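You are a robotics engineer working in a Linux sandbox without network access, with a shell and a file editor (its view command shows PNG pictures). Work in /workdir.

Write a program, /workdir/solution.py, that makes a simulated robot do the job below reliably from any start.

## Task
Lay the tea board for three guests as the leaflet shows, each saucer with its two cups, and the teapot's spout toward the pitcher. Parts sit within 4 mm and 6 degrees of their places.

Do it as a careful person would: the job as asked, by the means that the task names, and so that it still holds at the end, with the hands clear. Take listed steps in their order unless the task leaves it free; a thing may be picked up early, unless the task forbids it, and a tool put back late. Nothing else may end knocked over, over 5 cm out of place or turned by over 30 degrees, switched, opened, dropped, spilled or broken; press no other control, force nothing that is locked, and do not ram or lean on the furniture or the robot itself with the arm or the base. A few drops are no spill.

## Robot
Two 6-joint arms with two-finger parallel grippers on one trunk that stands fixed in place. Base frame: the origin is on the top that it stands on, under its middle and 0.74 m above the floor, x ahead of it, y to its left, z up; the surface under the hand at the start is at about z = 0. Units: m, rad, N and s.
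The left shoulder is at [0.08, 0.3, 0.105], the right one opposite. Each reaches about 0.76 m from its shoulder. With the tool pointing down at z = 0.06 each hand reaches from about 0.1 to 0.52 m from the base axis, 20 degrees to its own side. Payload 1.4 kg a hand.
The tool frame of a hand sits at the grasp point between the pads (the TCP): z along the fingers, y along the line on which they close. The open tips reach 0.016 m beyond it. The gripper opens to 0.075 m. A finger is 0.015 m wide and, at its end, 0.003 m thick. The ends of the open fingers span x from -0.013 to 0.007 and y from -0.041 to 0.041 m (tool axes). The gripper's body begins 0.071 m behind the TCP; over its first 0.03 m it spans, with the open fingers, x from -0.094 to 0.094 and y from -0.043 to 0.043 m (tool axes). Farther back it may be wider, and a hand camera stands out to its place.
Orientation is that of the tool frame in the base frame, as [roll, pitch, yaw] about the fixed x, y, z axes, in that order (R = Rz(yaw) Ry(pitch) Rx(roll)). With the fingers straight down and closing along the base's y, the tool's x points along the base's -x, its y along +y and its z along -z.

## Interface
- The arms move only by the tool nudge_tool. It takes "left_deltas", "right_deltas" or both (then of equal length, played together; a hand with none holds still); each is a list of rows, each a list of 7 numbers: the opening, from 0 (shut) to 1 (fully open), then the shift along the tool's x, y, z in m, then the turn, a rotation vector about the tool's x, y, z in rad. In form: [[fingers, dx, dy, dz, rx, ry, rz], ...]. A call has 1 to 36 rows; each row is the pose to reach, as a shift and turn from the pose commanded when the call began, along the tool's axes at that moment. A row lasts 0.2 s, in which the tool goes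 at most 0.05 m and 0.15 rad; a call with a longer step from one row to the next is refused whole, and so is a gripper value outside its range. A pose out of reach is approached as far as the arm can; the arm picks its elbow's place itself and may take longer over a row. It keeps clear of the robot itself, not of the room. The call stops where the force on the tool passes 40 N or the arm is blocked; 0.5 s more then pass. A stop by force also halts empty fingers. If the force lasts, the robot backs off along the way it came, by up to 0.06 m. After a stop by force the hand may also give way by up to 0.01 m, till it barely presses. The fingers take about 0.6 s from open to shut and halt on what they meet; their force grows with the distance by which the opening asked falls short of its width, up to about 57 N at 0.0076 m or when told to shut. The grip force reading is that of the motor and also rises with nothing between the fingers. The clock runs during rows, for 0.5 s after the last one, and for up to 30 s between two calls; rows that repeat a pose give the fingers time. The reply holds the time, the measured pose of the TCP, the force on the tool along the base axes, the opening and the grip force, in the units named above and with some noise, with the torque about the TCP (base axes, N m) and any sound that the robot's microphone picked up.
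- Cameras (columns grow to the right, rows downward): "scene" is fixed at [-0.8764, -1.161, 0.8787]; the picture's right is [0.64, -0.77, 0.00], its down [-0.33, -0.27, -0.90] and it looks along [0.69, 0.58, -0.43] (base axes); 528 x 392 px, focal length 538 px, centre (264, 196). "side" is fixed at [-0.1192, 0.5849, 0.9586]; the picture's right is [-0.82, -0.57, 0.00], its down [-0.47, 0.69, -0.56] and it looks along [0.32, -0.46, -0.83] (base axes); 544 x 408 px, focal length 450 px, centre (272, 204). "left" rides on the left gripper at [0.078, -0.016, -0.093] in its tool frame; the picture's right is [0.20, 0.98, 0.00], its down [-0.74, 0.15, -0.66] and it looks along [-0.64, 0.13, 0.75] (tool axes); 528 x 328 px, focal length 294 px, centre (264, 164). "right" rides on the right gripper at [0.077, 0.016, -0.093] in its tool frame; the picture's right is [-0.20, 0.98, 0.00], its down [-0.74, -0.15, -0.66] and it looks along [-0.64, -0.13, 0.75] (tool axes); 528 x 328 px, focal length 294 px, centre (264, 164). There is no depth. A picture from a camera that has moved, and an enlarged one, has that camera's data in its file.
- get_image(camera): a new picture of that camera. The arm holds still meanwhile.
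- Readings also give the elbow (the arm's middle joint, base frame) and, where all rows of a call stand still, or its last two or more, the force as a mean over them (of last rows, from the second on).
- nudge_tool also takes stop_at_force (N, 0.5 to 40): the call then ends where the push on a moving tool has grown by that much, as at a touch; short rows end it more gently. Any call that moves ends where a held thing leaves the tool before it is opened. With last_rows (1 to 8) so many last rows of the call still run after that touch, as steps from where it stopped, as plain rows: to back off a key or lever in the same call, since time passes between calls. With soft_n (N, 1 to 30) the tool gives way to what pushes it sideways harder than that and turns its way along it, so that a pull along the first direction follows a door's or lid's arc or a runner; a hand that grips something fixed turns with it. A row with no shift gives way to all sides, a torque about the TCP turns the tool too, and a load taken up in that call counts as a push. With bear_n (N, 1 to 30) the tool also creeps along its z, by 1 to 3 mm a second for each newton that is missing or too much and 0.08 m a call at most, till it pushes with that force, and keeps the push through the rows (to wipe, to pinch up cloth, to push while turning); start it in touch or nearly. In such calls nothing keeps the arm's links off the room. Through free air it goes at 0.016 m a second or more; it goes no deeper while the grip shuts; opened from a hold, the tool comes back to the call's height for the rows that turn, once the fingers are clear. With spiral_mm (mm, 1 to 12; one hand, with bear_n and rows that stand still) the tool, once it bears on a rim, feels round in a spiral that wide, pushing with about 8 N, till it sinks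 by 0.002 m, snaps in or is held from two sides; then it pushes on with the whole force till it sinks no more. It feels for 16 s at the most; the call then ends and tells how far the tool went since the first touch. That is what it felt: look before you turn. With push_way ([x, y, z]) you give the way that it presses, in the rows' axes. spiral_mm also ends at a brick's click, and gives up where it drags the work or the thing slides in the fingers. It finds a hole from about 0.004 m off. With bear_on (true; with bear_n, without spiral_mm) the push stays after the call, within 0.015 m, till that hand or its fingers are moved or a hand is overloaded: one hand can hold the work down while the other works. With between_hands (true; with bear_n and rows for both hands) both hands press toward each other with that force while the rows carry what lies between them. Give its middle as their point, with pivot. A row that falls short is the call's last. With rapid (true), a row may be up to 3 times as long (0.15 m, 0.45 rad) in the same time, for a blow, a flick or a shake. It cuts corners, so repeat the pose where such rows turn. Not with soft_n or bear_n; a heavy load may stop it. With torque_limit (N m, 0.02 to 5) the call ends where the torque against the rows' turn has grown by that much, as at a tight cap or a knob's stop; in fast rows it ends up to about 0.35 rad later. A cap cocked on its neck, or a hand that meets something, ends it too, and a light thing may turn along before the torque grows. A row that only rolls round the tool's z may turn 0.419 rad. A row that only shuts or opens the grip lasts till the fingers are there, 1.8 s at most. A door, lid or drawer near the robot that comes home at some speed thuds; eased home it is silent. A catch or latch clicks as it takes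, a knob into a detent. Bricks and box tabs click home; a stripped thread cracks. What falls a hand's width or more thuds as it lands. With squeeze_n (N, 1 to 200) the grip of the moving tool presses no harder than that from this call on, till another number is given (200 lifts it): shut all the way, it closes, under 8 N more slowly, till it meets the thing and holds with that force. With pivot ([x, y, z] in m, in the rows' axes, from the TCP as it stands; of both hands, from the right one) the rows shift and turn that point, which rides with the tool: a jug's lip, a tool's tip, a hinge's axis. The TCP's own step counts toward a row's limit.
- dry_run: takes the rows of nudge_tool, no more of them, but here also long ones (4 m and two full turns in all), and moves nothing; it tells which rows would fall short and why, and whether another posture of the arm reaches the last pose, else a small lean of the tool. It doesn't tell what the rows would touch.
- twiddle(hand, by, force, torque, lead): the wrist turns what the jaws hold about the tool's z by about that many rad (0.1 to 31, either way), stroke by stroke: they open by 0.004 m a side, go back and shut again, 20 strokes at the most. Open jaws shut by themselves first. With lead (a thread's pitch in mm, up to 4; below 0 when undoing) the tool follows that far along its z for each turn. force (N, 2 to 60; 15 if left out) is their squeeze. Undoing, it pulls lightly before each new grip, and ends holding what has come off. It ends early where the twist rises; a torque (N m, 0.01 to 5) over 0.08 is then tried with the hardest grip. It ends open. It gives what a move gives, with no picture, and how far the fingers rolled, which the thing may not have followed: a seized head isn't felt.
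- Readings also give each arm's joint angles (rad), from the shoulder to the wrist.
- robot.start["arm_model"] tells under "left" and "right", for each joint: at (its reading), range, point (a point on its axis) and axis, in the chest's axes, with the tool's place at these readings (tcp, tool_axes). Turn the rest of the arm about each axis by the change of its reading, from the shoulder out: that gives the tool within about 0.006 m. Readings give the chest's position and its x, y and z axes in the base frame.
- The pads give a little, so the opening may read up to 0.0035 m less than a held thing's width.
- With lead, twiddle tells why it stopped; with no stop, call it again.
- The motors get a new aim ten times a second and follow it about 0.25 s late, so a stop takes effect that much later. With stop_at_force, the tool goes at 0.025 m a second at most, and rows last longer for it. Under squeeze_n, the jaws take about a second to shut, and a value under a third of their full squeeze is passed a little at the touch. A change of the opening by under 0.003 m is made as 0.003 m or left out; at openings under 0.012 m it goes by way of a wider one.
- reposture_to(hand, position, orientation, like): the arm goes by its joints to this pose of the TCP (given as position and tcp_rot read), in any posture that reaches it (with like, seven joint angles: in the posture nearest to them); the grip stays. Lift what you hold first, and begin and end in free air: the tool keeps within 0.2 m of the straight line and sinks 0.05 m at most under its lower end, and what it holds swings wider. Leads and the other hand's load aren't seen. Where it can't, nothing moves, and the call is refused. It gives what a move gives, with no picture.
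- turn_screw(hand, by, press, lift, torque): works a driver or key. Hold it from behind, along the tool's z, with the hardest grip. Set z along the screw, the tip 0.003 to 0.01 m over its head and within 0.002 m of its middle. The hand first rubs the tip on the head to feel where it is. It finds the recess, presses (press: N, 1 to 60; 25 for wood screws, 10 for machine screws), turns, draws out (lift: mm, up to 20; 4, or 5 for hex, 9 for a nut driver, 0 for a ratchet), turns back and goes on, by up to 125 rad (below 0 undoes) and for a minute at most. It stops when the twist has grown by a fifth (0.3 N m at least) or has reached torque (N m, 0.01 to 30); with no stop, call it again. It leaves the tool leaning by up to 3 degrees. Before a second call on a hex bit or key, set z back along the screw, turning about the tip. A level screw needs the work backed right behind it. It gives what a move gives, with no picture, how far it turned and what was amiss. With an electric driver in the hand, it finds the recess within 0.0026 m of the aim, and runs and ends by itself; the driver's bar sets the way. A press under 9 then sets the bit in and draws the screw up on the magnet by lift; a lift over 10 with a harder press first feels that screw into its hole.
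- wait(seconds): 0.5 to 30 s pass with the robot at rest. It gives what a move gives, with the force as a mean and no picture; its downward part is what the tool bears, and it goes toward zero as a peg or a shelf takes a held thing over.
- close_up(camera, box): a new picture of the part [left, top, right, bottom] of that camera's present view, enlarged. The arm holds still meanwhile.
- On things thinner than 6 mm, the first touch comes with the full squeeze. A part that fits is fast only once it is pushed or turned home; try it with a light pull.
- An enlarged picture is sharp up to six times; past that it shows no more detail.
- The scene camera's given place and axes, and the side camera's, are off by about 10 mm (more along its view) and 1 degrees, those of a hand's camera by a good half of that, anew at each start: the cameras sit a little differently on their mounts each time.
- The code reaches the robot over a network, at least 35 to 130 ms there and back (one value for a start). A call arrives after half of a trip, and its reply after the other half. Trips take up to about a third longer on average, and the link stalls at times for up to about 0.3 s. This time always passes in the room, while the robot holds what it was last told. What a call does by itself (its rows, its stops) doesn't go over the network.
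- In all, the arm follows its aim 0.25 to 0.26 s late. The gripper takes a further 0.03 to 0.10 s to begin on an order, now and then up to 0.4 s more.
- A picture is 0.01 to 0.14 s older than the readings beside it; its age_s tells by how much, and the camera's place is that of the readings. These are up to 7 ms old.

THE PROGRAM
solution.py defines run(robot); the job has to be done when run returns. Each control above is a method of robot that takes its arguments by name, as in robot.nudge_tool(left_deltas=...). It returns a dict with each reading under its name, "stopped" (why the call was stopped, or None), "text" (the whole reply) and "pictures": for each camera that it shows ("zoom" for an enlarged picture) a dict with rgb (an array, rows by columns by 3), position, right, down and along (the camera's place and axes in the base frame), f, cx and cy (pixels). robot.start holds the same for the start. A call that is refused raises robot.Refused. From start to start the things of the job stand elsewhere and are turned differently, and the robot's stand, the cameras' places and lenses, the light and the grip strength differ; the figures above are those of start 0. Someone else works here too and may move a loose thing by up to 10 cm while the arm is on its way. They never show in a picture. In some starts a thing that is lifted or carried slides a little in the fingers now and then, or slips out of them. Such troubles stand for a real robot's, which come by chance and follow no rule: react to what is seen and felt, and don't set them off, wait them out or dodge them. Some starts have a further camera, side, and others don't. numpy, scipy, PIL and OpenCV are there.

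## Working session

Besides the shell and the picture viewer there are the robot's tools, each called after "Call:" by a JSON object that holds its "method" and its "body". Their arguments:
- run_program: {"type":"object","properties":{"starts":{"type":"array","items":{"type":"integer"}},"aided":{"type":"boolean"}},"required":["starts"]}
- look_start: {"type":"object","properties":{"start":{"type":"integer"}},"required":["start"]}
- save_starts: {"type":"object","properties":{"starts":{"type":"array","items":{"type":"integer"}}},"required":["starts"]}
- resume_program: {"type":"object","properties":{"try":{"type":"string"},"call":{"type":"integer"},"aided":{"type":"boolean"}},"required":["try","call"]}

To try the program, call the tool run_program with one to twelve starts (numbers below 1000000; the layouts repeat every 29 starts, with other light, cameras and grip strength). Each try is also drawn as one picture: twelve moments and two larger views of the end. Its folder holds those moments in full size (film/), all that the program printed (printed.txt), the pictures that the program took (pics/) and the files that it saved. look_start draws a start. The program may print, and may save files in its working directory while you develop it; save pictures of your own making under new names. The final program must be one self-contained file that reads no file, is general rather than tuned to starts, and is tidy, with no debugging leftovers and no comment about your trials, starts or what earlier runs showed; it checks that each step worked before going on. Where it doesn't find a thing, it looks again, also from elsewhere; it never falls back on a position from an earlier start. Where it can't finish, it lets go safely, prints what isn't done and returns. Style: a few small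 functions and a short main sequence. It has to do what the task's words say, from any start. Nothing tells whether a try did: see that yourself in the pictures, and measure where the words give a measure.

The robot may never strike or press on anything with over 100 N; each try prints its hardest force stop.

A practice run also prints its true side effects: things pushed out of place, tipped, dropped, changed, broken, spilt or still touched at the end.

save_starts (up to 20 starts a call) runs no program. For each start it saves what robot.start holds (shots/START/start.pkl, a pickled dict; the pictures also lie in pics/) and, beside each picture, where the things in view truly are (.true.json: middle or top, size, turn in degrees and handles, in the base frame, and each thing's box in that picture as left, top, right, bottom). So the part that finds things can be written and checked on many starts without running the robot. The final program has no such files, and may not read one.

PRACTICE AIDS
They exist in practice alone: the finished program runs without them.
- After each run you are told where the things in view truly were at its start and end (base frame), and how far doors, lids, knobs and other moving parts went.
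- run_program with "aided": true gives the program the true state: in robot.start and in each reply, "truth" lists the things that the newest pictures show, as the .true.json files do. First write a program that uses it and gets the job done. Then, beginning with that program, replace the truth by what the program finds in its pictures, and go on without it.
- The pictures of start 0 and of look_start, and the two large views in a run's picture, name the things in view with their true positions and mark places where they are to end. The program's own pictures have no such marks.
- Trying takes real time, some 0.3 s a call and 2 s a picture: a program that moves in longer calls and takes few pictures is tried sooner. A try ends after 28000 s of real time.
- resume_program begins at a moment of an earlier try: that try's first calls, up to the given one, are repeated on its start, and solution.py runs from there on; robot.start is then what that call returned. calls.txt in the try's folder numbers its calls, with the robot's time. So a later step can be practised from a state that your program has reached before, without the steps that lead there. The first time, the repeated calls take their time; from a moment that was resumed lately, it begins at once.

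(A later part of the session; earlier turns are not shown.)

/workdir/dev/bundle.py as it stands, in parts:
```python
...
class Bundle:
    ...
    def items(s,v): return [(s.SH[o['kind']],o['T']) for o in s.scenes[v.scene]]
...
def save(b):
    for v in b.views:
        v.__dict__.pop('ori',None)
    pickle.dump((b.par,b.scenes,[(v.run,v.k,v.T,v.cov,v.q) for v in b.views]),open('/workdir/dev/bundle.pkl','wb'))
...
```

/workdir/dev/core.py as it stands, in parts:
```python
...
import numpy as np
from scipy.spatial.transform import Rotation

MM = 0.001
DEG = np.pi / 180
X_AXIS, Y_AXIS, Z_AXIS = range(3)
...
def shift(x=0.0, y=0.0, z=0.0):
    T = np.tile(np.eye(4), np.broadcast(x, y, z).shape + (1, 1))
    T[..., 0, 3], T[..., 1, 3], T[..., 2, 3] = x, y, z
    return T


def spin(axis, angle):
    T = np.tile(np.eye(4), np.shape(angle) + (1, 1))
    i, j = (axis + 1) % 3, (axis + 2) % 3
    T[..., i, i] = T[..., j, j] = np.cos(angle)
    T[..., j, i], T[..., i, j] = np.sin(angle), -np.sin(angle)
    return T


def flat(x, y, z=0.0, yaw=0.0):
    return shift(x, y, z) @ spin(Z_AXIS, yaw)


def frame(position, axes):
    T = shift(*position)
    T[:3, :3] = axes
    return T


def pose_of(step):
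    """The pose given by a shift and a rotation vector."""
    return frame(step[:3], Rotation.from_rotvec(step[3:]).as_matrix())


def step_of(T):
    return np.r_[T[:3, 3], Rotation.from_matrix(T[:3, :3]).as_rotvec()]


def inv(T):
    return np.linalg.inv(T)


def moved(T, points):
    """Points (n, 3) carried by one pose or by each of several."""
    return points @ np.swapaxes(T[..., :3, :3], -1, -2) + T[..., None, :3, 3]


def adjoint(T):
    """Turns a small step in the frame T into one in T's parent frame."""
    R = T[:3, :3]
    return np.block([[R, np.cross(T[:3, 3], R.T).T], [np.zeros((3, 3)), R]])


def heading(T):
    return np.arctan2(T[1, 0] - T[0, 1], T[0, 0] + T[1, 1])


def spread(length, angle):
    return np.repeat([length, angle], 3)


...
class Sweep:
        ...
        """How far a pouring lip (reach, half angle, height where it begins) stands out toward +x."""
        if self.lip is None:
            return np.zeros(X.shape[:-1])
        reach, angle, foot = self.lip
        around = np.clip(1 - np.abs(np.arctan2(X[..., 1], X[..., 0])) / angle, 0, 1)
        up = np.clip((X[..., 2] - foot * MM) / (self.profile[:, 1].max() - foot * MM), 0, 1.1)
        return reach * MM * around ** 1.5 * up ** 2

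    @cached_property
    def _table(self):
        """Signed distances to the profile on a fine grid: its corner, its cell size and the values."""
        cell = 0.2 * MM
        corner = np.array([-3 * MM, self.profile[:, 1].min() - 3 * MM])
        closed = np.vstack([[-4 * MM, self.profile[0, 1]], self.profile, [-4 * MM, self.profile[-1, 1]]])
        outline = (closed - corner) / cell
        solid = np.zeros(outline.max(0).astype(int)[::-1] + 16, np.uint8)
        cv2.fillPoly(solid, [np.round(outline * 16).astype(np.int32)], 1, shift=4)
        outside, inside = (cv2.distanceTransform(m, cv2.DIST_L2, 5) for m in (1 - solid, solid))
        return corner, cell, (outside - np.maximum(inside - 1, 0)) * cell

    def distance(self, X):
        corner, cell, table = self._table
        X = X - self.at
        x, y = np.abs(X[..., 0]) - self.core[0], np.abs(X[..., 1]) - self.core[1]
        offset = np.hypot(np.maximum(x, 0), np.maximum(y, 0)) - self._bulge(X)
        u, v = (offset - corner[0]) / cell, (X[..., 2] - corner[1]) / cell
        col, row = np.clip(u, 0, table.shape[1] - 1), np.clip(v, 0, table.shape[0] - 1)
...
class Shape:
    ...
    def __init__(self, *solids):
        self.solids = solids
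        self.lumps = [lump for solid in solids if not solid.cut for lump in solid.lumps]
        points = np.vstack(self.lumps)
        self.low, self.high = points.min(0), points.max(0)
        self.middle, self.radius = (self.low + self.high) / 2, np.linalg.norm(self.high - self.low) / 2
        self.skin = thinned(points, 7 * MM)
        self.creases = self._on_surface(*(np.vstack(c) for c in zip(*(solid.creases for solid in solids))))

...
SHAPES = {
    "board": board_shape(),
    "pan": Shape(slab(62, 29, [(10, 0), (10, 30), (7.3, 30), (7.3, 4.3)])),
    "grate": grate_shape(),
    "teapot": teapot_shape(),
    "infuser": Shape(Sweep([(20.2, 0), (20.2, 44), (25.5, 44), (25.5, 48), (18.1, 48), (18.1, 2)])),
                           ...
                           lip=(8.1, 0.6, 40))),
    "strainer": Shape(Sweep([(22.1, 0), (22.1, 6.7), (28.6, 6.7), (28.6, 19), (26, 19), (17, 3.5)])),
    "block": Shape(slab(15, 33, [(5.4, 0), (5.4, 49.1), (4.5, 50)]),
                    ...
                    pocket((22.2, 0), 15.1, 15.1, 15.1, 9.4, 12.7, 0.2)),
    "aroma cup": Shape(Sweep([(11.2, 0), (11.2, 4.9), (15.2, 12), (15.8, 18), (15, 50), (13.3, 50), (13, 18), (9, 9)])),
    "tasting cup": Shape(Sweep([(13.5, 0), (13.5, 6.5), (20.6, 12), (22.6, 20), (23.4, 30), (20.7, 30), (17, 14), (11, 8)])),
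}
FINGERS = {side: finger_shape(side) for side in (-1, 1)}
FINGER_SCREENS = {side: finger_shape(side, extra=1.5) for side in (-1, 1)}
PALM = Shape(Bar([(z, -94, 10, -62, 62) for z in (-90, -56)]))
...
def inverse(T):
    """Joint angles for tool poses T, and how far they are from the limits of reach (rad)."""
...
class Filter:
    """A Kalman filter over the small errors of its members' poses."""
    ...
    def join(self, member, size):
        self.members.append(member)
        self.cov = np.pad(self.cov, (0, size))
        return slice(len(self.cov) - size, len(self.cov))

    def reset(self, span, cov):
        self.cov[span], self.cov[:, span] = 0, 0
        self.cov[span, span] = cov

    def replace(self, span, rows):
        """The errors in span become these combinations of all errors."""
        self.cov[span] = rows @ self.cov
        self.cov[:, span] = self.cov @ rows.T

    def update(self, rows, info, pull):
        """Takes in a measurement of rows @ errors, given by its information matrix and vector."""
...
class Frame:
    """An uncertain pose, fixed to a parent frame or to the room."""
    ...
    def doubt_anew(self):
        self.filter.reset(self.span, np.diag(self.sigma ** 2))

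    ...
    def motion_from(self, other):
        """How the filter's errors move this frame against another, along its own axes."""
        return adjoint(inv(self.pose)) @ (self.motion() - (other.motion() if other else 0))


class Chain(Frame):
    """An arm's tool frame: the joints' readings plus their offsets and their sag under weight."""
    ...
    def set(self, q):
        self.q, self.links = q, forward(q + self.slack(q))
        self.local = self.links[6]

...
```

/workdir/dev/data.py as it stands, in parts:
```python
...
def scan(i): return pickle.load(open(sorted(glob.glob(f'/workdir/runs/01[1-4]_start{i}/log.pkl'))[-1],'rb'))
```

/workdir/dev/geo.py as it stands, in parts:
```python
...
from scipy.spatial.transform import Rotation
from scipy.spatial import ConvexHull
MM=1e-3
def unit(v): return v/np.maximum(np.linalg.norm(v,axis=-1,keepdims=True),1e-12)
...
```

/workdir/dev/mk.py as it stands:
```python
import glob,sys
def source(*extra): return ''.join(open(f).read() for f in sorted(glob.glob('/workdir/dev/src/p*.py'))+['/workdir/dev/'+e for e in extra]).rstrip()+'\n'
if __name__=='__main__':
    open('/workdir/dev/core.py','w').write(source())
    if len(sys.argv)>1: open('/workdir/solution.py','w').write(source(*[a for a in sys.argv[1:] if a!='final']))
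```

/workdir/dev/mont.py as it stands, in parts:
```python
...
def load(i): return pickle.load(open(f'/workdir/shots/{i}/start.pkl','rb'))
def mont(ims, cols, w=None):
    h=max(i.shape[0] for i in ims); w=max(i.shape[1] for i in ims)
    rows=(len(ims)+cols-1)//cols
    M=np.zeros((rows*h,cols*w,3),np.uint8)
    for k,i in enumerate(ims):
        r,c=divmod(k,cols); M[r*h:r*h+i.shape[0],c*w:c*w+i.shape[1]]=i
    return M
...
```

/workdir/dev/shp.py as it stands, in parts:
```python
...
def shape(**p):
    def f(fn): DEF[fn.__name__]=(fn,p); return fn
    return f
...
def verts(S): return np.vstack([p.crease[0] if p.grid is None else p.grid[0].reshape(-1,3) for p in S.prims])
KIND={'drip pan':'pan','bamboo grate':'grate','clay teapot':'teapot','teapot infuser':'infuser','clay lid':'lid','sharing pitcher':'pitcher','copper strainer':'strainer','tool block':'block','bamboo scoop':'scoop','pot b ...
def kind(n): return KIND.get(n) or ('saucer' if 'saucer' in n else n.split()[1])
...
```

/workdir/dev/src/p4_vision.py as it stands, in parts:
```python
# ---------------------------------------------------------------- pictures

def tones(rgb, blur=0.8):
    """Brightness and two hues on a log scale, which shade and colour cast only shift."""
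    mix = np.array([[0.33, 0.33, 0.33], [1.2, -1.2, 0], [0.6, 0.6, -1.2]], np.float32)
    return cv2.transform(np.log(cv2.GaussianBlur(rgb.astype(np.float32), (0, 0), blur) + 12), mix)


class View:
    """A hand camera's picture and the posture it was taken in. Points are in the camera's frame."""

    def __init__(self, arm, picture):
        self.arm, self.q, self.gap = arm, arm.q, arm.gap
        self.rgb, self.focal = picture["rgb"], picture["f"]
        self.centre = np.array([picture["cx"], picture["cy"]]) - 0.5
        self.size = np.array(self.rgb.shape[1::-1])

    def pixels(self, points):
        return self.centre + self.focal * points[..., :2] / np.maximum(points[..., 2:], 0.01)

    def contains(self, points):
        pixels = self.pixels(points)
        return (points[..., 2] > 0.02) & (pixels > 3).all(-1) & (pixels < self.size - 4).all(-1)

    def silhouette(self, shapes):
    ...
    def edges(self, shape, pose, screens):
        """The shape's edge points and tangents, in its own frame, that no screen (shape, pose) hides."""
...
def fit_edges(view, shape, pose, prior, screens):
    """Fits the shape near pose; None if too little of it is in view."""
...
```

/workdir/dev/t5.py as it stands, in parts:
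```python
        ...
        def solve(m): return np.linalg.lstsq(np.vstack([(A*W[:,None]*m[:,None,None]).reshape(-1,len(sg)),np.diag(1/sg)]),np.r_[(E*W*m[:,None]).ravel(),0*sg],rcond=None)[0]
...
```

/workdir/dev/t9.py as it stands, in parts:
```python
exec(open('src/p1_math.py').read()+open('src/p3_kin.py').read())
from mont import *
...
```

View /workdir/dev/a.png

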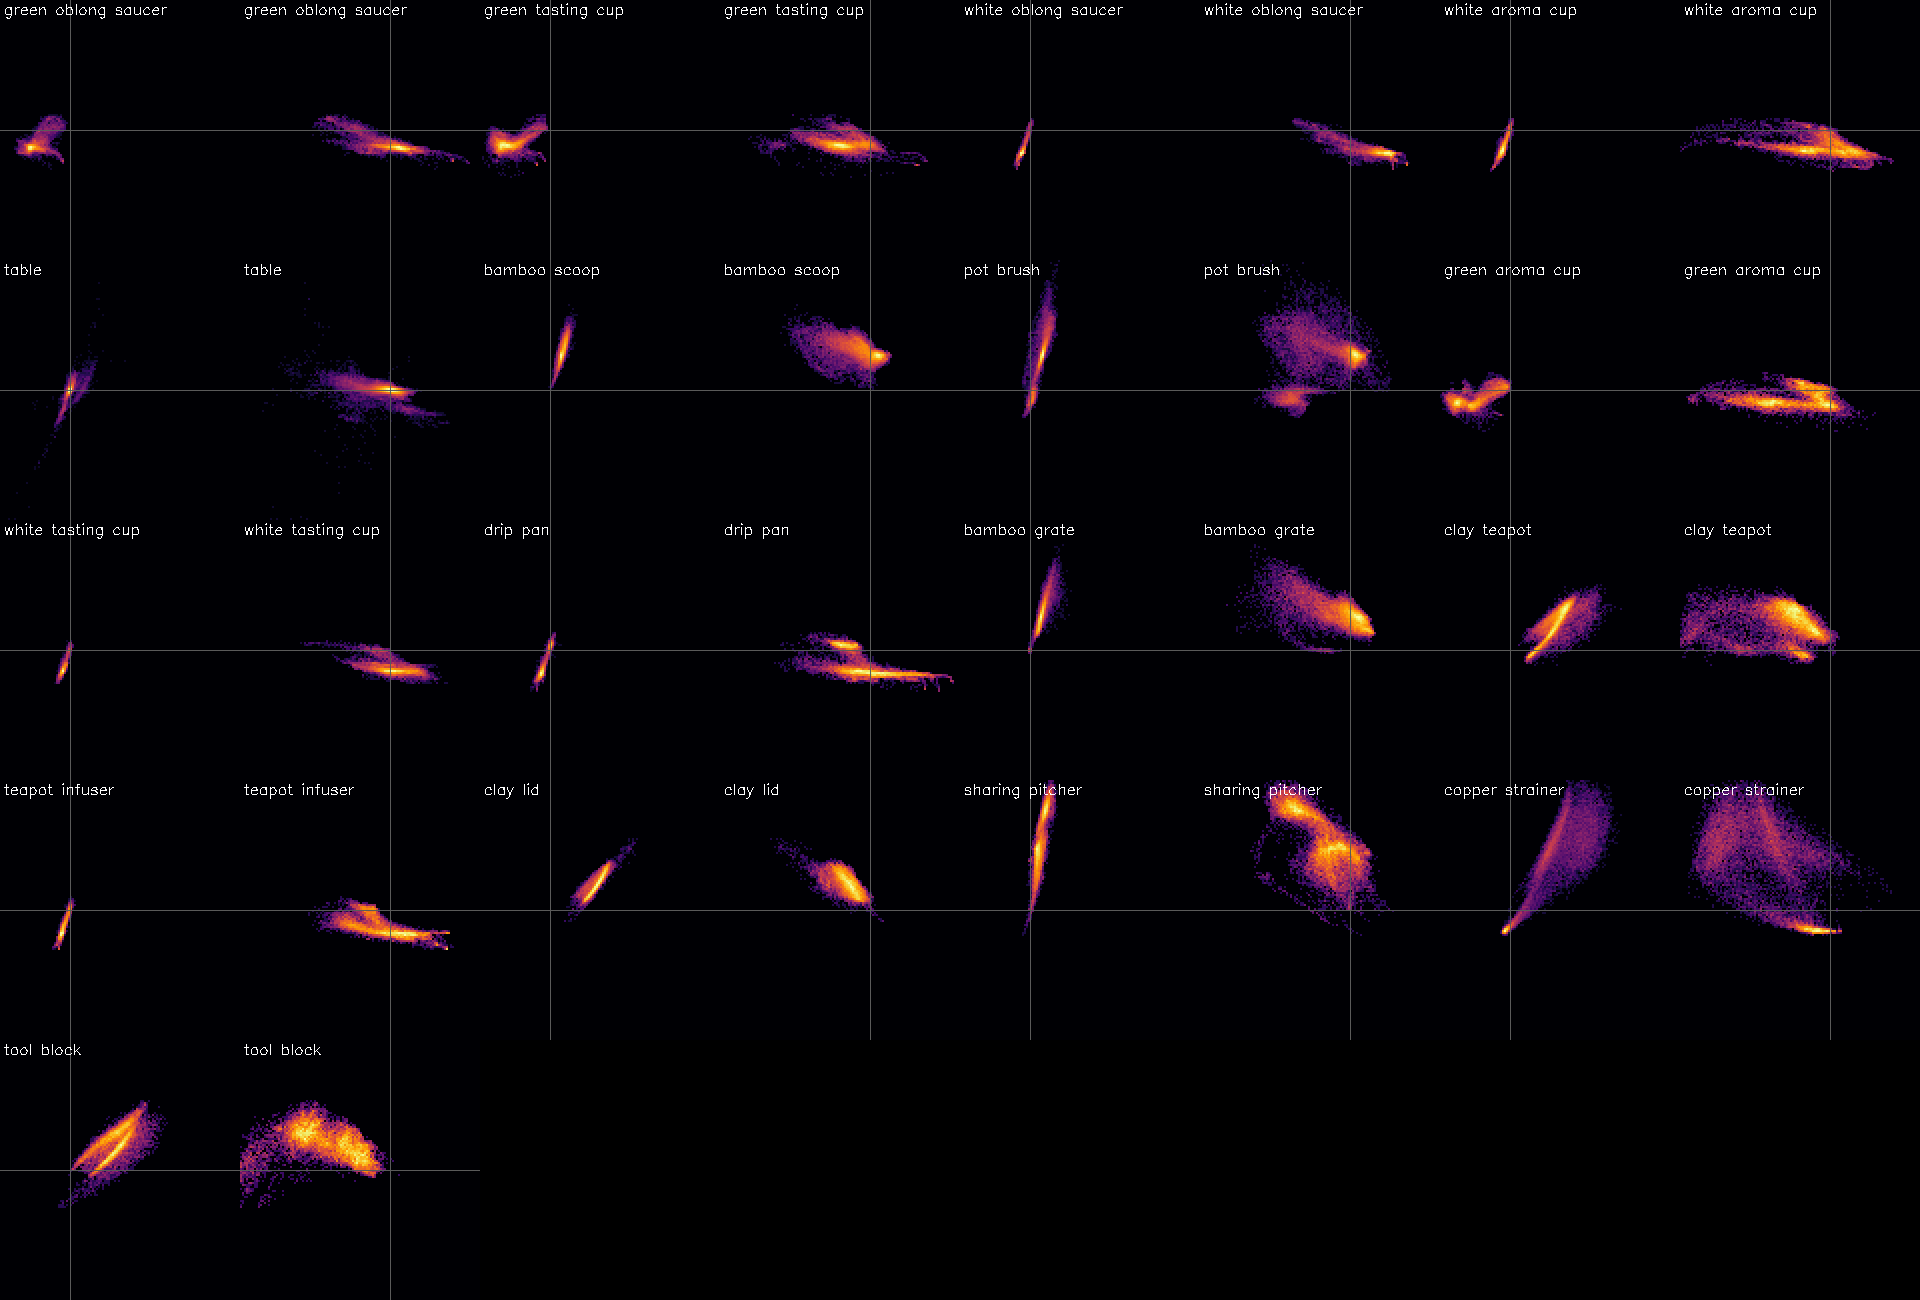

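```bash
cd /workdir/dev
python - <<'E'
s=open('src/p4_vision.py').read()
s=s.replace('''class View:
    """A hand''','''TABLE, GREY, YELLOW, RED, GREEN, BLUE, UNSEEN = range(7)


def table_hue(views):
    """The commonest hue in the brighter half of the pictures."""
    samples = [tones(view.rgb)[::4, ::4].reshape(-1, 3) for view in views]
    hues = np.vstack([s[s[:, 0] > np.median(s[:, 0]), 1:] for s in samples])
    counts, red, yellow = np.histogram2d(*hues.T, 200, [(-1, 1)] * 2)
    i, j = np.unravel_index(cv2.GaussianBlur(counts, (0, 0), 2).argmax(), counts.shape)
    return np.array([red[i], yellow[j]])


class View:
    """A hand''')
s=s.replace('''    def pixels(self, points):''','''    @cached_property
    def colours(self):
        """Each pixel's colour class, judged against the table's hue."""
        hues = tones(self.rgb, 1.0)[..., 1:] - self.arm.table_hue
        table = hues[np.abs(hues).max(-1) < 0.06]
        red, yellow = np.moveaxis(hues - (np.median(table, 0) if len(table) > 5000 else 0), -1, 0)
        red = red - 0.25 * yellow
        tests = [self.rgb.max(-1) < 14, yellow < -0.45, red < -0.12, red > 0.08, yellow > 0.18, yellow < -0.1]
        return np.select(tests, [UNSEEN, BLUE, GREEN, RED, YELLOW, GREY], TABLE).astype(np.uint8)

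    def pixels(self, points):''')
open('src/p4_vision.py','w').write(s)
s=open('src/p2_shapes.py').read()
s=s.replace('''        self.lumps = [lump for solid in solids if not solid.cut for lump in solid.lumps]
        points = np.vstack(self.lumps)
''','''        lumps = [lump for solid in solids if not solid.cut for lump in solid.lumps]
        self.lumps = [lump[ConvexHull(lump).vertices] for lump in lumps]
        points = np.vstack(lumps)
''')
open('src/p2_shapes.py','w').write(s)
s=open('src/p1_math.py').read()
s=s.replace("from scipy.spatial.transform","from scipy.spatial import ConvexHull\nfrom scipy.spatial.transform")
open('src/p1_math.py','w').write(s)
E
cat > src/p6_world.py <<'E'
# ---------------------------------------------------------------- the things

@dataclass
class Kind:
    """What a part is like and how it is held (mm)."""
    width: float = 0      # between the fingers
    pinch: float = 0      # height of the pinch above its foot
    depth: float = 0      # how far it sinks into its seat
    drop: float = 0       # how far above its seat it is let go
    ways: int = 1         # in how many turns it looks and fits alike; 0 for any
    faces: int = 1        # how many turns can be mistaken for one another
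    stick: bool = False


KINDS = {
    "board": Kind(faces=2),
    "pan": Kind(58, 28, 16, ways=2),
    "grate": Kind(58, 15, 5, ways=2),
    "teapot": Kind(52, 60, 4, faces=2),
    "infuser": Kind(51, 48, 44, drop=5, ways=0),
    "lid": Kind(14, 28, 7, ways=0),
    "pitcher": Kind(55, 50, 4, faces=10),
    "strainer": Kind(57, 17, 7, ways=0),
    "block": Kind(30, 39, 10, ways=2),
    "scoop": Kind(12, 45, 40, drop=15, faces=2, stick=True),
    "brush": Kind(12, 55, 40, drop=15, ways=4, faces=2, stick=True),
    "saucer": Kind(50, 13, 3, faces=2),
    "aroma cup": Kind(30, 40, 3, ways=0),
    "tasting cup": Kind(46, 27, 3, ways=0),
}


class Thing(Frame):
    """A part with its pose, and the seat on another part where it belongs."""

    def __init__(self, filter, name, colour, support=None, seat=None):
        super().__init__(filter, np.eye(4), np.zeros(6))
        self.name, self.colour, self.support, self.seat = name, colour, support, seat
        model = next(key for key in SHAPES if name.endswith(key))
        self.shape, self.kind = SHAPES[model], KINDS[model]
        self.known = self.placed = False

    @property
    def rest(self):
        """Its pose when it lies on the table at the origin."""
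        if self.kind.stick:
            return shift(z=6 * MM) @ spin(Y_AXIS, -np.pi / 2) @ shift(z=-self.shape.middle[2])
        return np.eye(4)

    def doubt(self, sigma):
        """A covariance along its own axes from spreads along the room's."""
        turn = np.kron(np.eye(2), self.pose[:3, :3].T)
        return turn * np.square(sigma) @ turn.T


def table_setting(filter):
    """The board and its parts, in the leaflet's order."""
    things = {"board": Thing(filter, "board", RED)}

    def add(name, colour, support, x=0.0, y=0.0, z=0.0, yaw=0.0):
        things[name] = Thing(filter, name, colour, things[support], flat(x * MM, y * MM, z * MM, yaw * DEG))

    add("pan", GREY, "board", 41, 25, 8.5, 90)
    add("grate", YELLOW, "pan", z=24.8)
    add("teapot", RED, "grate", z=13.9)
    add("infuser", GREY, "teapot", z=17)
    add("lid", RED, "infuser", z=41)
    add("pitcher", YELLOW, "board", 41, -118, 20.6, 90)
    add("strainer", RED, "pitcher", z=59.3)
    add("block", RED, "board", 41, 140, 14.8, 90)
    add("scoop", YELLOW, "block", y=-18, z=10)
    add("brush", YELLOW, "block", y=18, z=10)
    guests = (("green", GREEN, 113), ("white", GREY, 0), ("blue", BLUE, -113))
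    for guest, colour, y in guests:
        add(f"{guest} saucer", colour, "board", -61, y, 21.5, -90)
    for cup, x in (("aroma cup", -27.1), ("tasting cup", 22.2)):
        for guest, colour, _ in guests:
            add(f"{guest} {cup}", colour, f"{guest} saucer", x, z=9.4)
    return things


# ---------------------------------------------------------------- seeing

CELL = 5 * MM
RESTING = np.array([0.1, 0.1, 0.2 * MM, 0.002, 0.002, 1.0])


def footprint(shape, pose, cell, size):
    """The shape from above, in a square picture centred on the origin."""
    mask = np.zeros((size, size), np.uint8)
    for lump in shape.lumps:
        corners = np.round((moved(pose, lump)[:, :2] / cell + size // 2) * 16).astype(np.int32)
        cv2.fillConvexPoly(mask, cv2.convexHull(corners), 1, shift=4)
    return mask


class World:
    """What is known of the things, and how pictures add to it."""

    def __init__(self):
        self.filter = Filter()
        self.things = table_setting(self.filter)

    def known(self, but=None):
        return [thing for thing in self.things.values() if thing.known and thing is not but]

    def screens(self, view, thing):
        """Whatever else may hide the thing, in the camera's frame."""
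        back, hand = inv(view.arm.camera.pose), inv(view.arm.camera.local)
        others = [(other.shape, back @ other.pose) for other in self.known(but=thing)]
        others = [(s, T) for s, T in others if view.contains(moved(T, s.skin)).any()]
        fingers = [(shape, hand @ shift(y=side * view.gap / 2)) for side, shape in FINGER_SCREENS.items()]
        return others + fingers + [(PALM, hand)]

    def expected(self, view, thing):
        """The thing's pose in the camera's frame, and that pose's covariance."""
        view.arm.assume(view.q)
        rows = thing.motion_from(view.arm.camera)
        pose = inv(view.arm.camera.pose) @ thing.pose
        return pose, rows @ self.filter.cov @ rows.T + fit_doubt(view, thing.shape, pose)

    def accept(self, view, frame, shape, fit):
        """Corrects all estimates by a fit that began at the frame's expected pose."""
        camera = view.arm.camera
        soften = np.linalg.inv(np.eye(6) + fit.info @ fit_doubt(view, shape, inv(camera.pose) @ frame.pose))
        self.filter.update(frame.motion_from(camera), soften @ fit.info, soften @ fit.pull)

    def colour_share(self, view, thing, pose, screens):
        """How much of the thing's outline at pose is filled with its colour."""
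        depth = np.linalg.norm(moved(pose, thing.shape.middle[None]))
        nearer = [(s, T) for s, T in screens if np.linalg.norm(moved(T, s.middle[None])) + s.radius / 2 < depth
                  or s is PALM or s in FINGER_SCREENS.values()]
        inside = view.silhouette([(thing.shape, pose)]) & ~view.silhouette(nearer)
        return np.sum(view.colours[inside] == thing.colour) / (inside.sum() + 1)

    def track(self, view, thing):
        """Refines the thing's pose. True if it is seen, False if it is missed, None if this view can't tell."""
        pose, prior = self.expected(view, thing)
        if not view.contains(moved(pose, thing.shape.skin)).any():
            return None
        screens = self.screens(view, thing)
        fit = fit_edges(view, thing.shape, pose, 2 * prior, screens)
        if fit is None:
            return None
        share = self.colour_share(view, thing, pose @ pose_of(fit.step), screens)
        surprise = fit.step @ np.linalg.solve(prior, fit.step)
        note("track", view, thing, fit, share, surprise, pose)
        if fit.hits < 0.5 or share < 0.12 or surprise > 40:
            return False
        self.accept(view, thing, thing.shape, fit)
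        return True

    def guesses(self, view, thing):
        """Spots where the view shows a patch of the thing's colour and outline: (score, pose in the room)."""
        view.arm.assume(view.q)
        evidence = np.select([view.colours == thing.colour, view.colours == TABLE], [1, -1], 0).astype(np.float32)
        evidence[view.silhouette(self.screens(view, thing))] = 0
        level = moved(thing.rest, thing.shape.skin)[:, 2].max() * 0.6
        y, x = np.mgrid[-1:1:CELL, -0.2:0.9:CELL]
        points = moved(inv(view.arm.camera.pose), np.dstack([x, y, 0 * x + level]))
        at = np.where(view.contains(points)[..., None], view.pixels(points), -9).astype(np.float32)
        ground = cv2.remap(evidence, at, None, cv2.INTER_LINEAR)
        left, top, width, height = cv2.boundingRect((ground > 0.9).astype(np.uint8))
        if not width:
            return []
        size = int(thing.shape.radius / CELL) + 5
        box = np.s_[max(top - size, 0):top + height + size, max(left - size, 0):left + width + size]
        oblong = thing.kind.ways == 2 or thing.kind.faces == 2
        yaws, scores = np.arange(0, np.pi, np.pi / 16) if oblong else [0.0], []
        for yaw in yaws:
            inside = footprint(thing.shape, spin(Z_AXIS, yaw) @ thing.rest, CELL, 2 * size + 1)
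            ring = cv2.dilate(inside, np.ones((7, 7))) - inside
            scores.append(cv2.filter2D(ground[box], -1, inside / inside.sum() - ring / ring.sum(),
                                       borderType=cv2.BORDER_CONSTANT))
        best, turn = np.max(scores, 0), np.argmax(scores, 0)
        peaks = (best > 0.8) & (best == cv2.dilate(best, np.ones((size, size))))
        return [(best[i, j], flat(x[box][i, j], y[box][i, j], 0, yaws[turn[i, j]]) @ thing.rest)
                for i, j in np.argwhere(peaks)]

    def try_pose(self, view, thing, pose):
        """Fits the thing afresh near a pose, in each turn that looks like it: (merit, pose in the room)."""
        best = (0.0, pose)
        for k in range(thing.kind.faces):
            thing.local = pose @ inv(thing.rest) @ spin(Z_AXIS, 2 * np.pi * k / thing.kind.faces) @ thing.rest
            self.filter.reset(thing.span, thing.doubt(RESTING * [0, 0, 1, 1, 1, 0]))
            seen, prior = self.expected(view, thing)
            slack = thing.doubt([7 * MM, 7 * MM, 0, 0, 0, 0.2 if thing.kind.ways != 0 else 0])
            prior = np.linalg.inv(np.linalg.inv(prior) + np.linalg.inv(thing.doubt(RESTING.clip(1) * [.007, .007, 1, 1, 1, 1]))) + slack
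            screens = self.screens(view, thing)
            fit = fit_edges(view, thing.shape, seen, prior, screens)
            if fit:
                share = self.colour_share(view, thing, seen @ pose_of(fit.step), screens)
                whole = len(view.edges(thing.shape, seen @ pose_of(fit.step), [])[0])
                note("try", view, thing, fit, share, whole, seen)
                merit = fit.hits * min(1, 0.5 + share) * min(1, 0.6 + 0.5 * fit.count / whole)
                best = max(best, (merit, thing.local @ pose_of(fit.step)), key=lambda pair: pair[0])
        return best

    def find(self, thing, views):
        """Looks for the thing anywhere in the views."""
        thing.known, thing.parent = False, None
        guesses = [(*guess, view) for view in views for guess in self.guesses(view, thing)]
        guesses = sorted(guesses, key=lambda guess: -guess[0])[:5]
        tried = [(*self.try_pose(view, thing, pose), view) for _, pose, view in guesses]
        merit, pose, view = max(tried, key=lambda t: t[0], default=(0, None, None))
        note("find", view, thing, [round(float(g[0]), 2) for g in guesses], [round(float(t[0]), 2) for t in tried])
        if merit > 0.5:
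            self.settle(view, thing, pose)
            thing.known = True
        return thing.known

    def settle(self, view, thing, pose):
        """Takes a pose that was fitted in the view as that of a thing at rest on the table."""
        spot = pose @ inv(thing.rest)
        thing.local = flat(*spot[:2, 3], 0, heading(spot)) @ thing.rest
        self.filter.reset(thing.span, thing.doubt(RESTING))
        view.arm.assume(view.q)
        seen = inv(view.arm.camera.pose) @ pose
        fit = fit_edges(view, thing.shape, seen, np.diag(spread(0.3 * MM, 0.005) ** 2), self.screens(view, thing))
        if fit:
            fit.pull += fit.info @ step_of(inv(thing.local) @ pose)
            self.accept(view, thing, thing.shape, fit)

    def check_fingers(self, view):
        """Locates the camera on its hand by the fingers that it sees."""
        view.arm.assume(view.q)
        for side, finger in view.arm.fingers.items():
            finger.local = shift(y=side * view.gap / 2)
            finger.doubt_anew()
            pose, rows = inv(view.arm.camera.local) @ finger.local, finger.motion_from(view.arm.camera)
            prior = rows @ self.filter.cov @ rows.T + fit_doubt(view, FINGERS[side], pose)
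            fit = fit_edges(view, FINGERS[side], pose, prior, [(PALM, inv(view.arm.camera.local))])
            note("finger", view, side, fit)
            if fit and fit.hits > 0.5:
                self.accept(view, finger, FINGERS[side], fit)


def fit_doubt(view, shape, pose):
    """The covariance that is left in a perfect fit, by flaws of the model and of the picture."""
    sight = shape.middle - inv(pose)[:3, 3]
    distance = np.linalg.norm(sight)
    blur = 0.15 * MM + 0.25 * distance / view.focal
    cov = np.diag(spread(blur, 1.5 * blur / shape.radius) ** 2)
    cov[:3, :3] += np.outer(sight, sight) * (blur / shape.radius) ** 2
    centre = adjoint(shift(*shape.middle))
    return centre @ cov @ centre.T


E
cat > src/p7_arm.py <<'E'
# ---------------------------------------------------------------- the arms

class Arm:
    """One arm: what is known of its errors, and how it moves."""

    def __init__(self, robot, filter, side):
        self.robot, self.side, self.sign = robot, side, 1 if side == "left" else -1
        self.base = shift(0.06, 0.3 * self.sign)
        self.read(robot.start)
        picture = robot.start["pictures"][side]
        axes = Rotation.from_matrix(np.transpose([picture["right"], picture["down"], picture["along"]]))
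        mount = inv(self.reading) @ frame(picture["position"], axes.as_matrix())
        self.foot = Frame(filter, self.base, spread(7 * MM, 0.5 * DEG))
        self.chain = Chain(filter, self.foot)
        self.hand = Frame(filter, np.eye(4), spread(0.4 * MM, 0.12 * DEG), self.chain)
        self.camera = Frame(filter, mount, spread(4 * MM, 0.5 * DEG), self.hand)
        self.fingers = {side: Frame(filter, np.eye(4), spread(0.3 * MM, 0.003), self.hand) for side in FINGERS}
        self.aim, self.opening, self.table_hue = self.reading, 1.0, None
        self.assume(self.q)

    def read(self, reply):
        axes = Rotation.from_euler("xyz", reply[self.side + "_tcp_rot"]).as_matrix()
        self.reading = frame(reply[self.side + "_position"], axes)
        self.q = inverse(inv(self.base) @ self.reading)[0]
        self.gap = reply[self.side + "_finger_gap"]

    def assume(self, q):
        """Moves the model to a posture. The hand's unexplained error fades with the distance."""
        if q is not self.chain.q:
            keep, hand = 0.9 * np.exp(-np.linalg.norm(q - self.chain.q) / 0.6), self.hand
            hand.filter.replace(hand.span, keep * np.eye(len(hand.filter.cov))[hand.span])
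            hand.filter.cov[hand.span, hand.span] += (1 - keep ** 2) * np.diag(hand.sigma ** 2)
            hand.local = pose_of(keep * step_of(hand.local))
            self.chain.set(q)


E
cat > s1.py <<'E'
import sys,time,pickle,core; from core import *; from data import scan; from mont import load,mont,Image
np.set_printoptions(precision=2,suppress=True,linewidth=190)
NOTES=[]; core.note=lambda *a: NOTES.append(a)
NAME={'drip pan':'pan','bamboo grate':'grate','clay teapot':'teapot','teapot infuser':'infuser','clay lid':'lid','sharing pitcher':'pitcher','copper strainer':'strainer','tool block':'block','bamboo scoop':'scoop','pot brush':'brush'}
def name(n): return NAME.get(n,n.replace('oblong ',''))
def overlay(W,view,scale=1.5,items=None):
    view.arm.assume(view.q); im=cv2.resize((255*(view.rgb/255)**0.7).astype('u1'),None,fx=scale,fy=scale,interpolation=cv2.INTER_CUBIC)
    for t in items or W.known():
        T=inv(view.arm.camera.pose)@t.pose
        if not view.contains(moved(T,t.shape.skin)).any(): continue
        for u in (view.pixels(moved(T,view.edges(t.shape,T,W.screens(view,t))[0]))+.5)*scale-.5: cv2.circle(im,(int(u[0]*16),int(u[1]*16)),8,(0,255,255),-1,cv2.LINE_AA,4)
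    return im
def setup(i):
    L,truth=scan(i); st=load(i); robot=type('R',(),dict(start=st)); W=World(); arms={h:Arm(robot,W.filter,h) for h in('left','right')}
    first=[View(A,st['pictures'][h]) for h,A in arms.items()]; V=[]
    for tag,h,rd,gap,pic in L[:21]:
        A=arms[h]; A.q=inverse(inv(A.base)@rd)[0]; A.gap=gap; V.append(View(A,pic))
    for A in arms.values(): A.table_hue=table_hue([v for v in V[:20] if v.arm is A])
    return W,arms,first,V,truth
def errors(W,truth):
    P=[];Q=[];out={}
    for t in truth:
        th=W.things[name(t['name'])]
        if th.known: P.append(moved(th.pose,th.shape.middle[None])[0][:2]); Q.append(t['centre'][:2]); out[th.name]=(th,t)
    P,Q=np.array(P),np.array(Q); k=np.linalg.norm(P-Q,axis=1)<0.03; a,b=P[k]-P[k].mean(0),Q[k]-Q[k].mean(0)
    ang=np.arctan2(np.sum(a[:,0]*b[:,1]-a[:,1]*b[:,0]),np.sum(a*b)); R=spin(2,ang)[:2,:2]; E=np.linalg.norm((P-P[k].mean(0))@R.T+Q[k].mean(0)-Q,axis=1)*1e3
    bad=[]
    for e,(th,t) in zip(E,out.values()):
        y=(heading(th.pose@inv(th.rest))+ang)/DEG-t['yaw']+(90 if th.kind.stick else 0)+(90 if th.name=='block' else 0)*0; per=180 if th.kind.ways==2 else 360; y=(y+per/2)%per-per/2
        if th.kind.ways==0 or th.name=='pitcher': y=0
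        if e>4.5 or abs(y)>4: bad.append(f'{th.name}:{e:.0f}mm,{y:.0f}deg')
    return np.median(E).round(1),bad,[n for n,t in W.things.items() if not t.known]
def study(W,first,V):
    for v in first: W.check_fingers(v)
    for t in sorted(W.things.values(),key=lambda t:-t.shape.radius):
        if W.find(t,V):
            for v in V: W.track(v,t)
if __name__=='__main__':
    for i in map(int,sys.argv[1:]):
        t0=time.time(); NOTES.clear(); W,arms,first,V,truth=setup(i); study(W,first,V[:20])
        print(i,round(time.time()-t0),'s',*errors(W,truth),'fingers',[round(float(n[3].hits),2) for n in NOTES if n[0]=='finger'],flush=True)
        if len(sys.argv)==2:
            for n in NOTES:
                if n[0]=='find': print(n[2].name.ljust(18),n[3],n[4],' '.join(f'{V.index(m[1])}:{m[3].hits:.2f}/{m[4]:.1f}/{m[5]:.0f}' for m in NOTES if m[0]=='track' and m[2] is n[2]))
            Image.fromarray(mont([overlay(W,V[k],1.2) for k in(2,3,6,7,12,13,16,17,20)],3)).save('a.png')
E
python mk.py; export OMP_NUM_THREADS=1 OPENBLAS_NUM_THREADS=1; python s1.py 0
```

```text
0 16 s 1.4 ['pitcher:5mm,0deg', 'brush:776mm,69deg'] [] fingers [0.89, 0.96, 0.96, 0.96]
board              [1.33, 0.95, 0.95, 0.85] [0.9, 0.91, 0.9, 0.93] 2:0.88/0.8/13 3:0.93/0.7/1 4:0.92/0.9/11 5:0.90/0.8/10 12:0.87/0.9/0 13:0.92/0.7/6 14:0.91/0.9/5 15:0.91/0.7/3 16:0.87/0.7/1
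teapot             [1.59, 1.53, 1.32, 1.23, 0.87] [0.95, 0.89, 0.86, 0.5, 0.42] 5:0.93/0.9/3 11:0.97/1.0/2 12:0.94/1.0/1 13:0.95/1.0/0 16:0.88/1.0/1
pan                [1.78, 1.72, 1.58, 1.37, 1.21] [0.88, 0.86, 0.9, 0.33, 0.29] 4:0.88/0.9/2 12:0.95/0.5/1 13:0.85/0.8/1 14:0.90/0.9/1 15:0.93/0.8/2
scoop              [1.6, 1.58, 1.55, 1.51, 1.48] [0.49, 0.91, 0.9, 0.88, 0.58] 3:0.90/1.0/1 5:0.98/1.0/2 6:0.86/0.9/5 13:0.89/1.0/2 15:0.93/1.0/1 16:0.95/1.0/2
grate              [1.76, 1.65, 1.61, 1.57, 1.42] [0.98, 0.96, 0.96, 0.9, 0.43] 4:0.91/1.0/3 5:0.96/1.0/2 11:0.96/0.9/1 12:0.95/0.7/1 15:0.94/1.0/4 16:0.98/0.9/1 17:0.94/0.8/2
brush              [1.76, 1.6, 1.6, 1.59, 1.58] [0.51, 0.67, 0.51, 0.73, 0.77] 1:0.49/1.0/12 7:0.75/0.9/5
green saucer       [1.9, 1.86, 1.77, 1.62, 1.23] [0.93, 0.97, 0.94, 0.94, 0.54] 1:0.93/0.9/11 2:0.92/1.0/1 3:0.95/1.0/2 5:0.94/1.0/4 6:0.92/0.9/2 14:0.97/1.0/1
white saucer       [1.83, 1.76, 1.76, 1.14, 1.12] [0.96, 0.87, 0.98, 0.62, 0.56] 2:0.88/0.9/1 6:0.96/0.9/2 15:0.96/0.9/1
blue saucer        [1.86, 1.83, 0.94, 0.9, 0.83] [0.91, 0.91, 0.49, 0.49, 0.29] 0:0.91/0.9/1 1:0.94/0.9/3 6:0.94/0.9/5 7:0.91/1.0/1 8:0.88/0.7/1
pitcher            [1.43, 1.28, 1.27, 0.88, 0.86] [0.75, 0.56, 0.84, 0.54, 0.22] 5:0.91/1.0/1 12:0.80/0.9/0 13:0.93/1.0/0 16:0.78/0.9/2
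block              [1.7, 1.45, 1.3, 1.24, 1.24] [0.83, 0.84, 0.49, 0.35, 0.35] 10:0.83/0.9/1 11:0.83/0.9/3 17:0.82/0.9/5 18:0.85/0.9/1
infuser            [1.84, 1.56, 1.48, 1.45, 1.38] [0.9, 0.55, 0.44, 0.53, 0.87] 4:0.67/0.3/5 11:0.85/0.8/3 12:0.86/0.8/3 16:0.81/0.9/6 17:0.84/0.8/5
strainer           [1.56, 1.55, 1.55, 1.53, 1.51] [0.55, 0.5, 0.51, 0.71, 0.65] 5:0.86/0.9/2 12:0.69/0.7/2 16:0.69/0.7/1 17:0.66/0.9/2
lid                [1.8, 1.77, 0.84, 0.83] [0.92, 0.92, 0.53, 0.41] 11:0.92/1.0/1 12:0.93/1.0/1 17:0.94/1.0/0
green tasting cup  [1.77, 1.76, 1.49, 1.33, 1.22] [0.91, 0.88, 0.75, 0.46, 0.3] 2:0.89/0.9/1 6:0.92/0.9/0 15:0.81/0.9/6
white tasting cup  [1.77, 1.73, 1.68, 1.32, 1.25] [0.98, 0.75, 0.98, 0.48, 0.53] 1:0.96/0.9/0 6:0.98/1.0/1 15:0.82/0.7/2
blue tasting cup   [1.8, 1.69, 1.4, 1.35, 1.25] [0.89, 0.7, 0.44, 0.44, 0.74] 1:0.69/0.8/0 2:0.53/1.0/2 6:0.85/1.0/2 7:0.74/0.6/1 14:0.78/0.8/2
green aroma cup    [1.79, 1.52, 1.46] [0.75, 0.52, 0.79] 1:0.73/0.9/4 6:0.85/0.8/3 15:0.85/0.9/8
white aroma cup    [1.58, 1.55, 1.3, 1.29, 1.2] [0.88, 0.92, 0.38, 0.41, 0.41] 2:0.88/1.0/2 7:0.92/0.9/1
blue aroma cup     [1.57, 1.48, 1.11] [0.78, 0.74, 0.81] 2:0.74/0.9/5 7:0.83/0.9/15 15:0.94/0.8/4
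```

```bash
cd /workdir/dev; ls; wc -l src/*.py
```

```text
a.png
a0.png
a1.png
a2.png
a3.png
b.png
base.py
bundle.pkl
bundle.py
c.png
col0.pkl
col1.pkl
core.py
data.py
fit.py
geo.py
init.pkl
kin.py
kinerr.pkl
mk.py
mont.py
probe_scan.py
s1.py
scene0.png
scene18.png
scene27.png
scene9.png
shp.py
src
t1.py
t10.py
t11.py
t2.py
t3.py
t4.py
t5.py
t6.py
t7.py
t8.py
t9.py
tab.py
   85 src/p1_math.py
  200 src/p2_shapes.py
   58 src/p2b_models.py
   38 src/p3_kin.py
  168 src/p4_vision.py
   97 src/p5_filter.py
  248 src/p6_world.py
   36 src/p7_arm.py
  930 total
```

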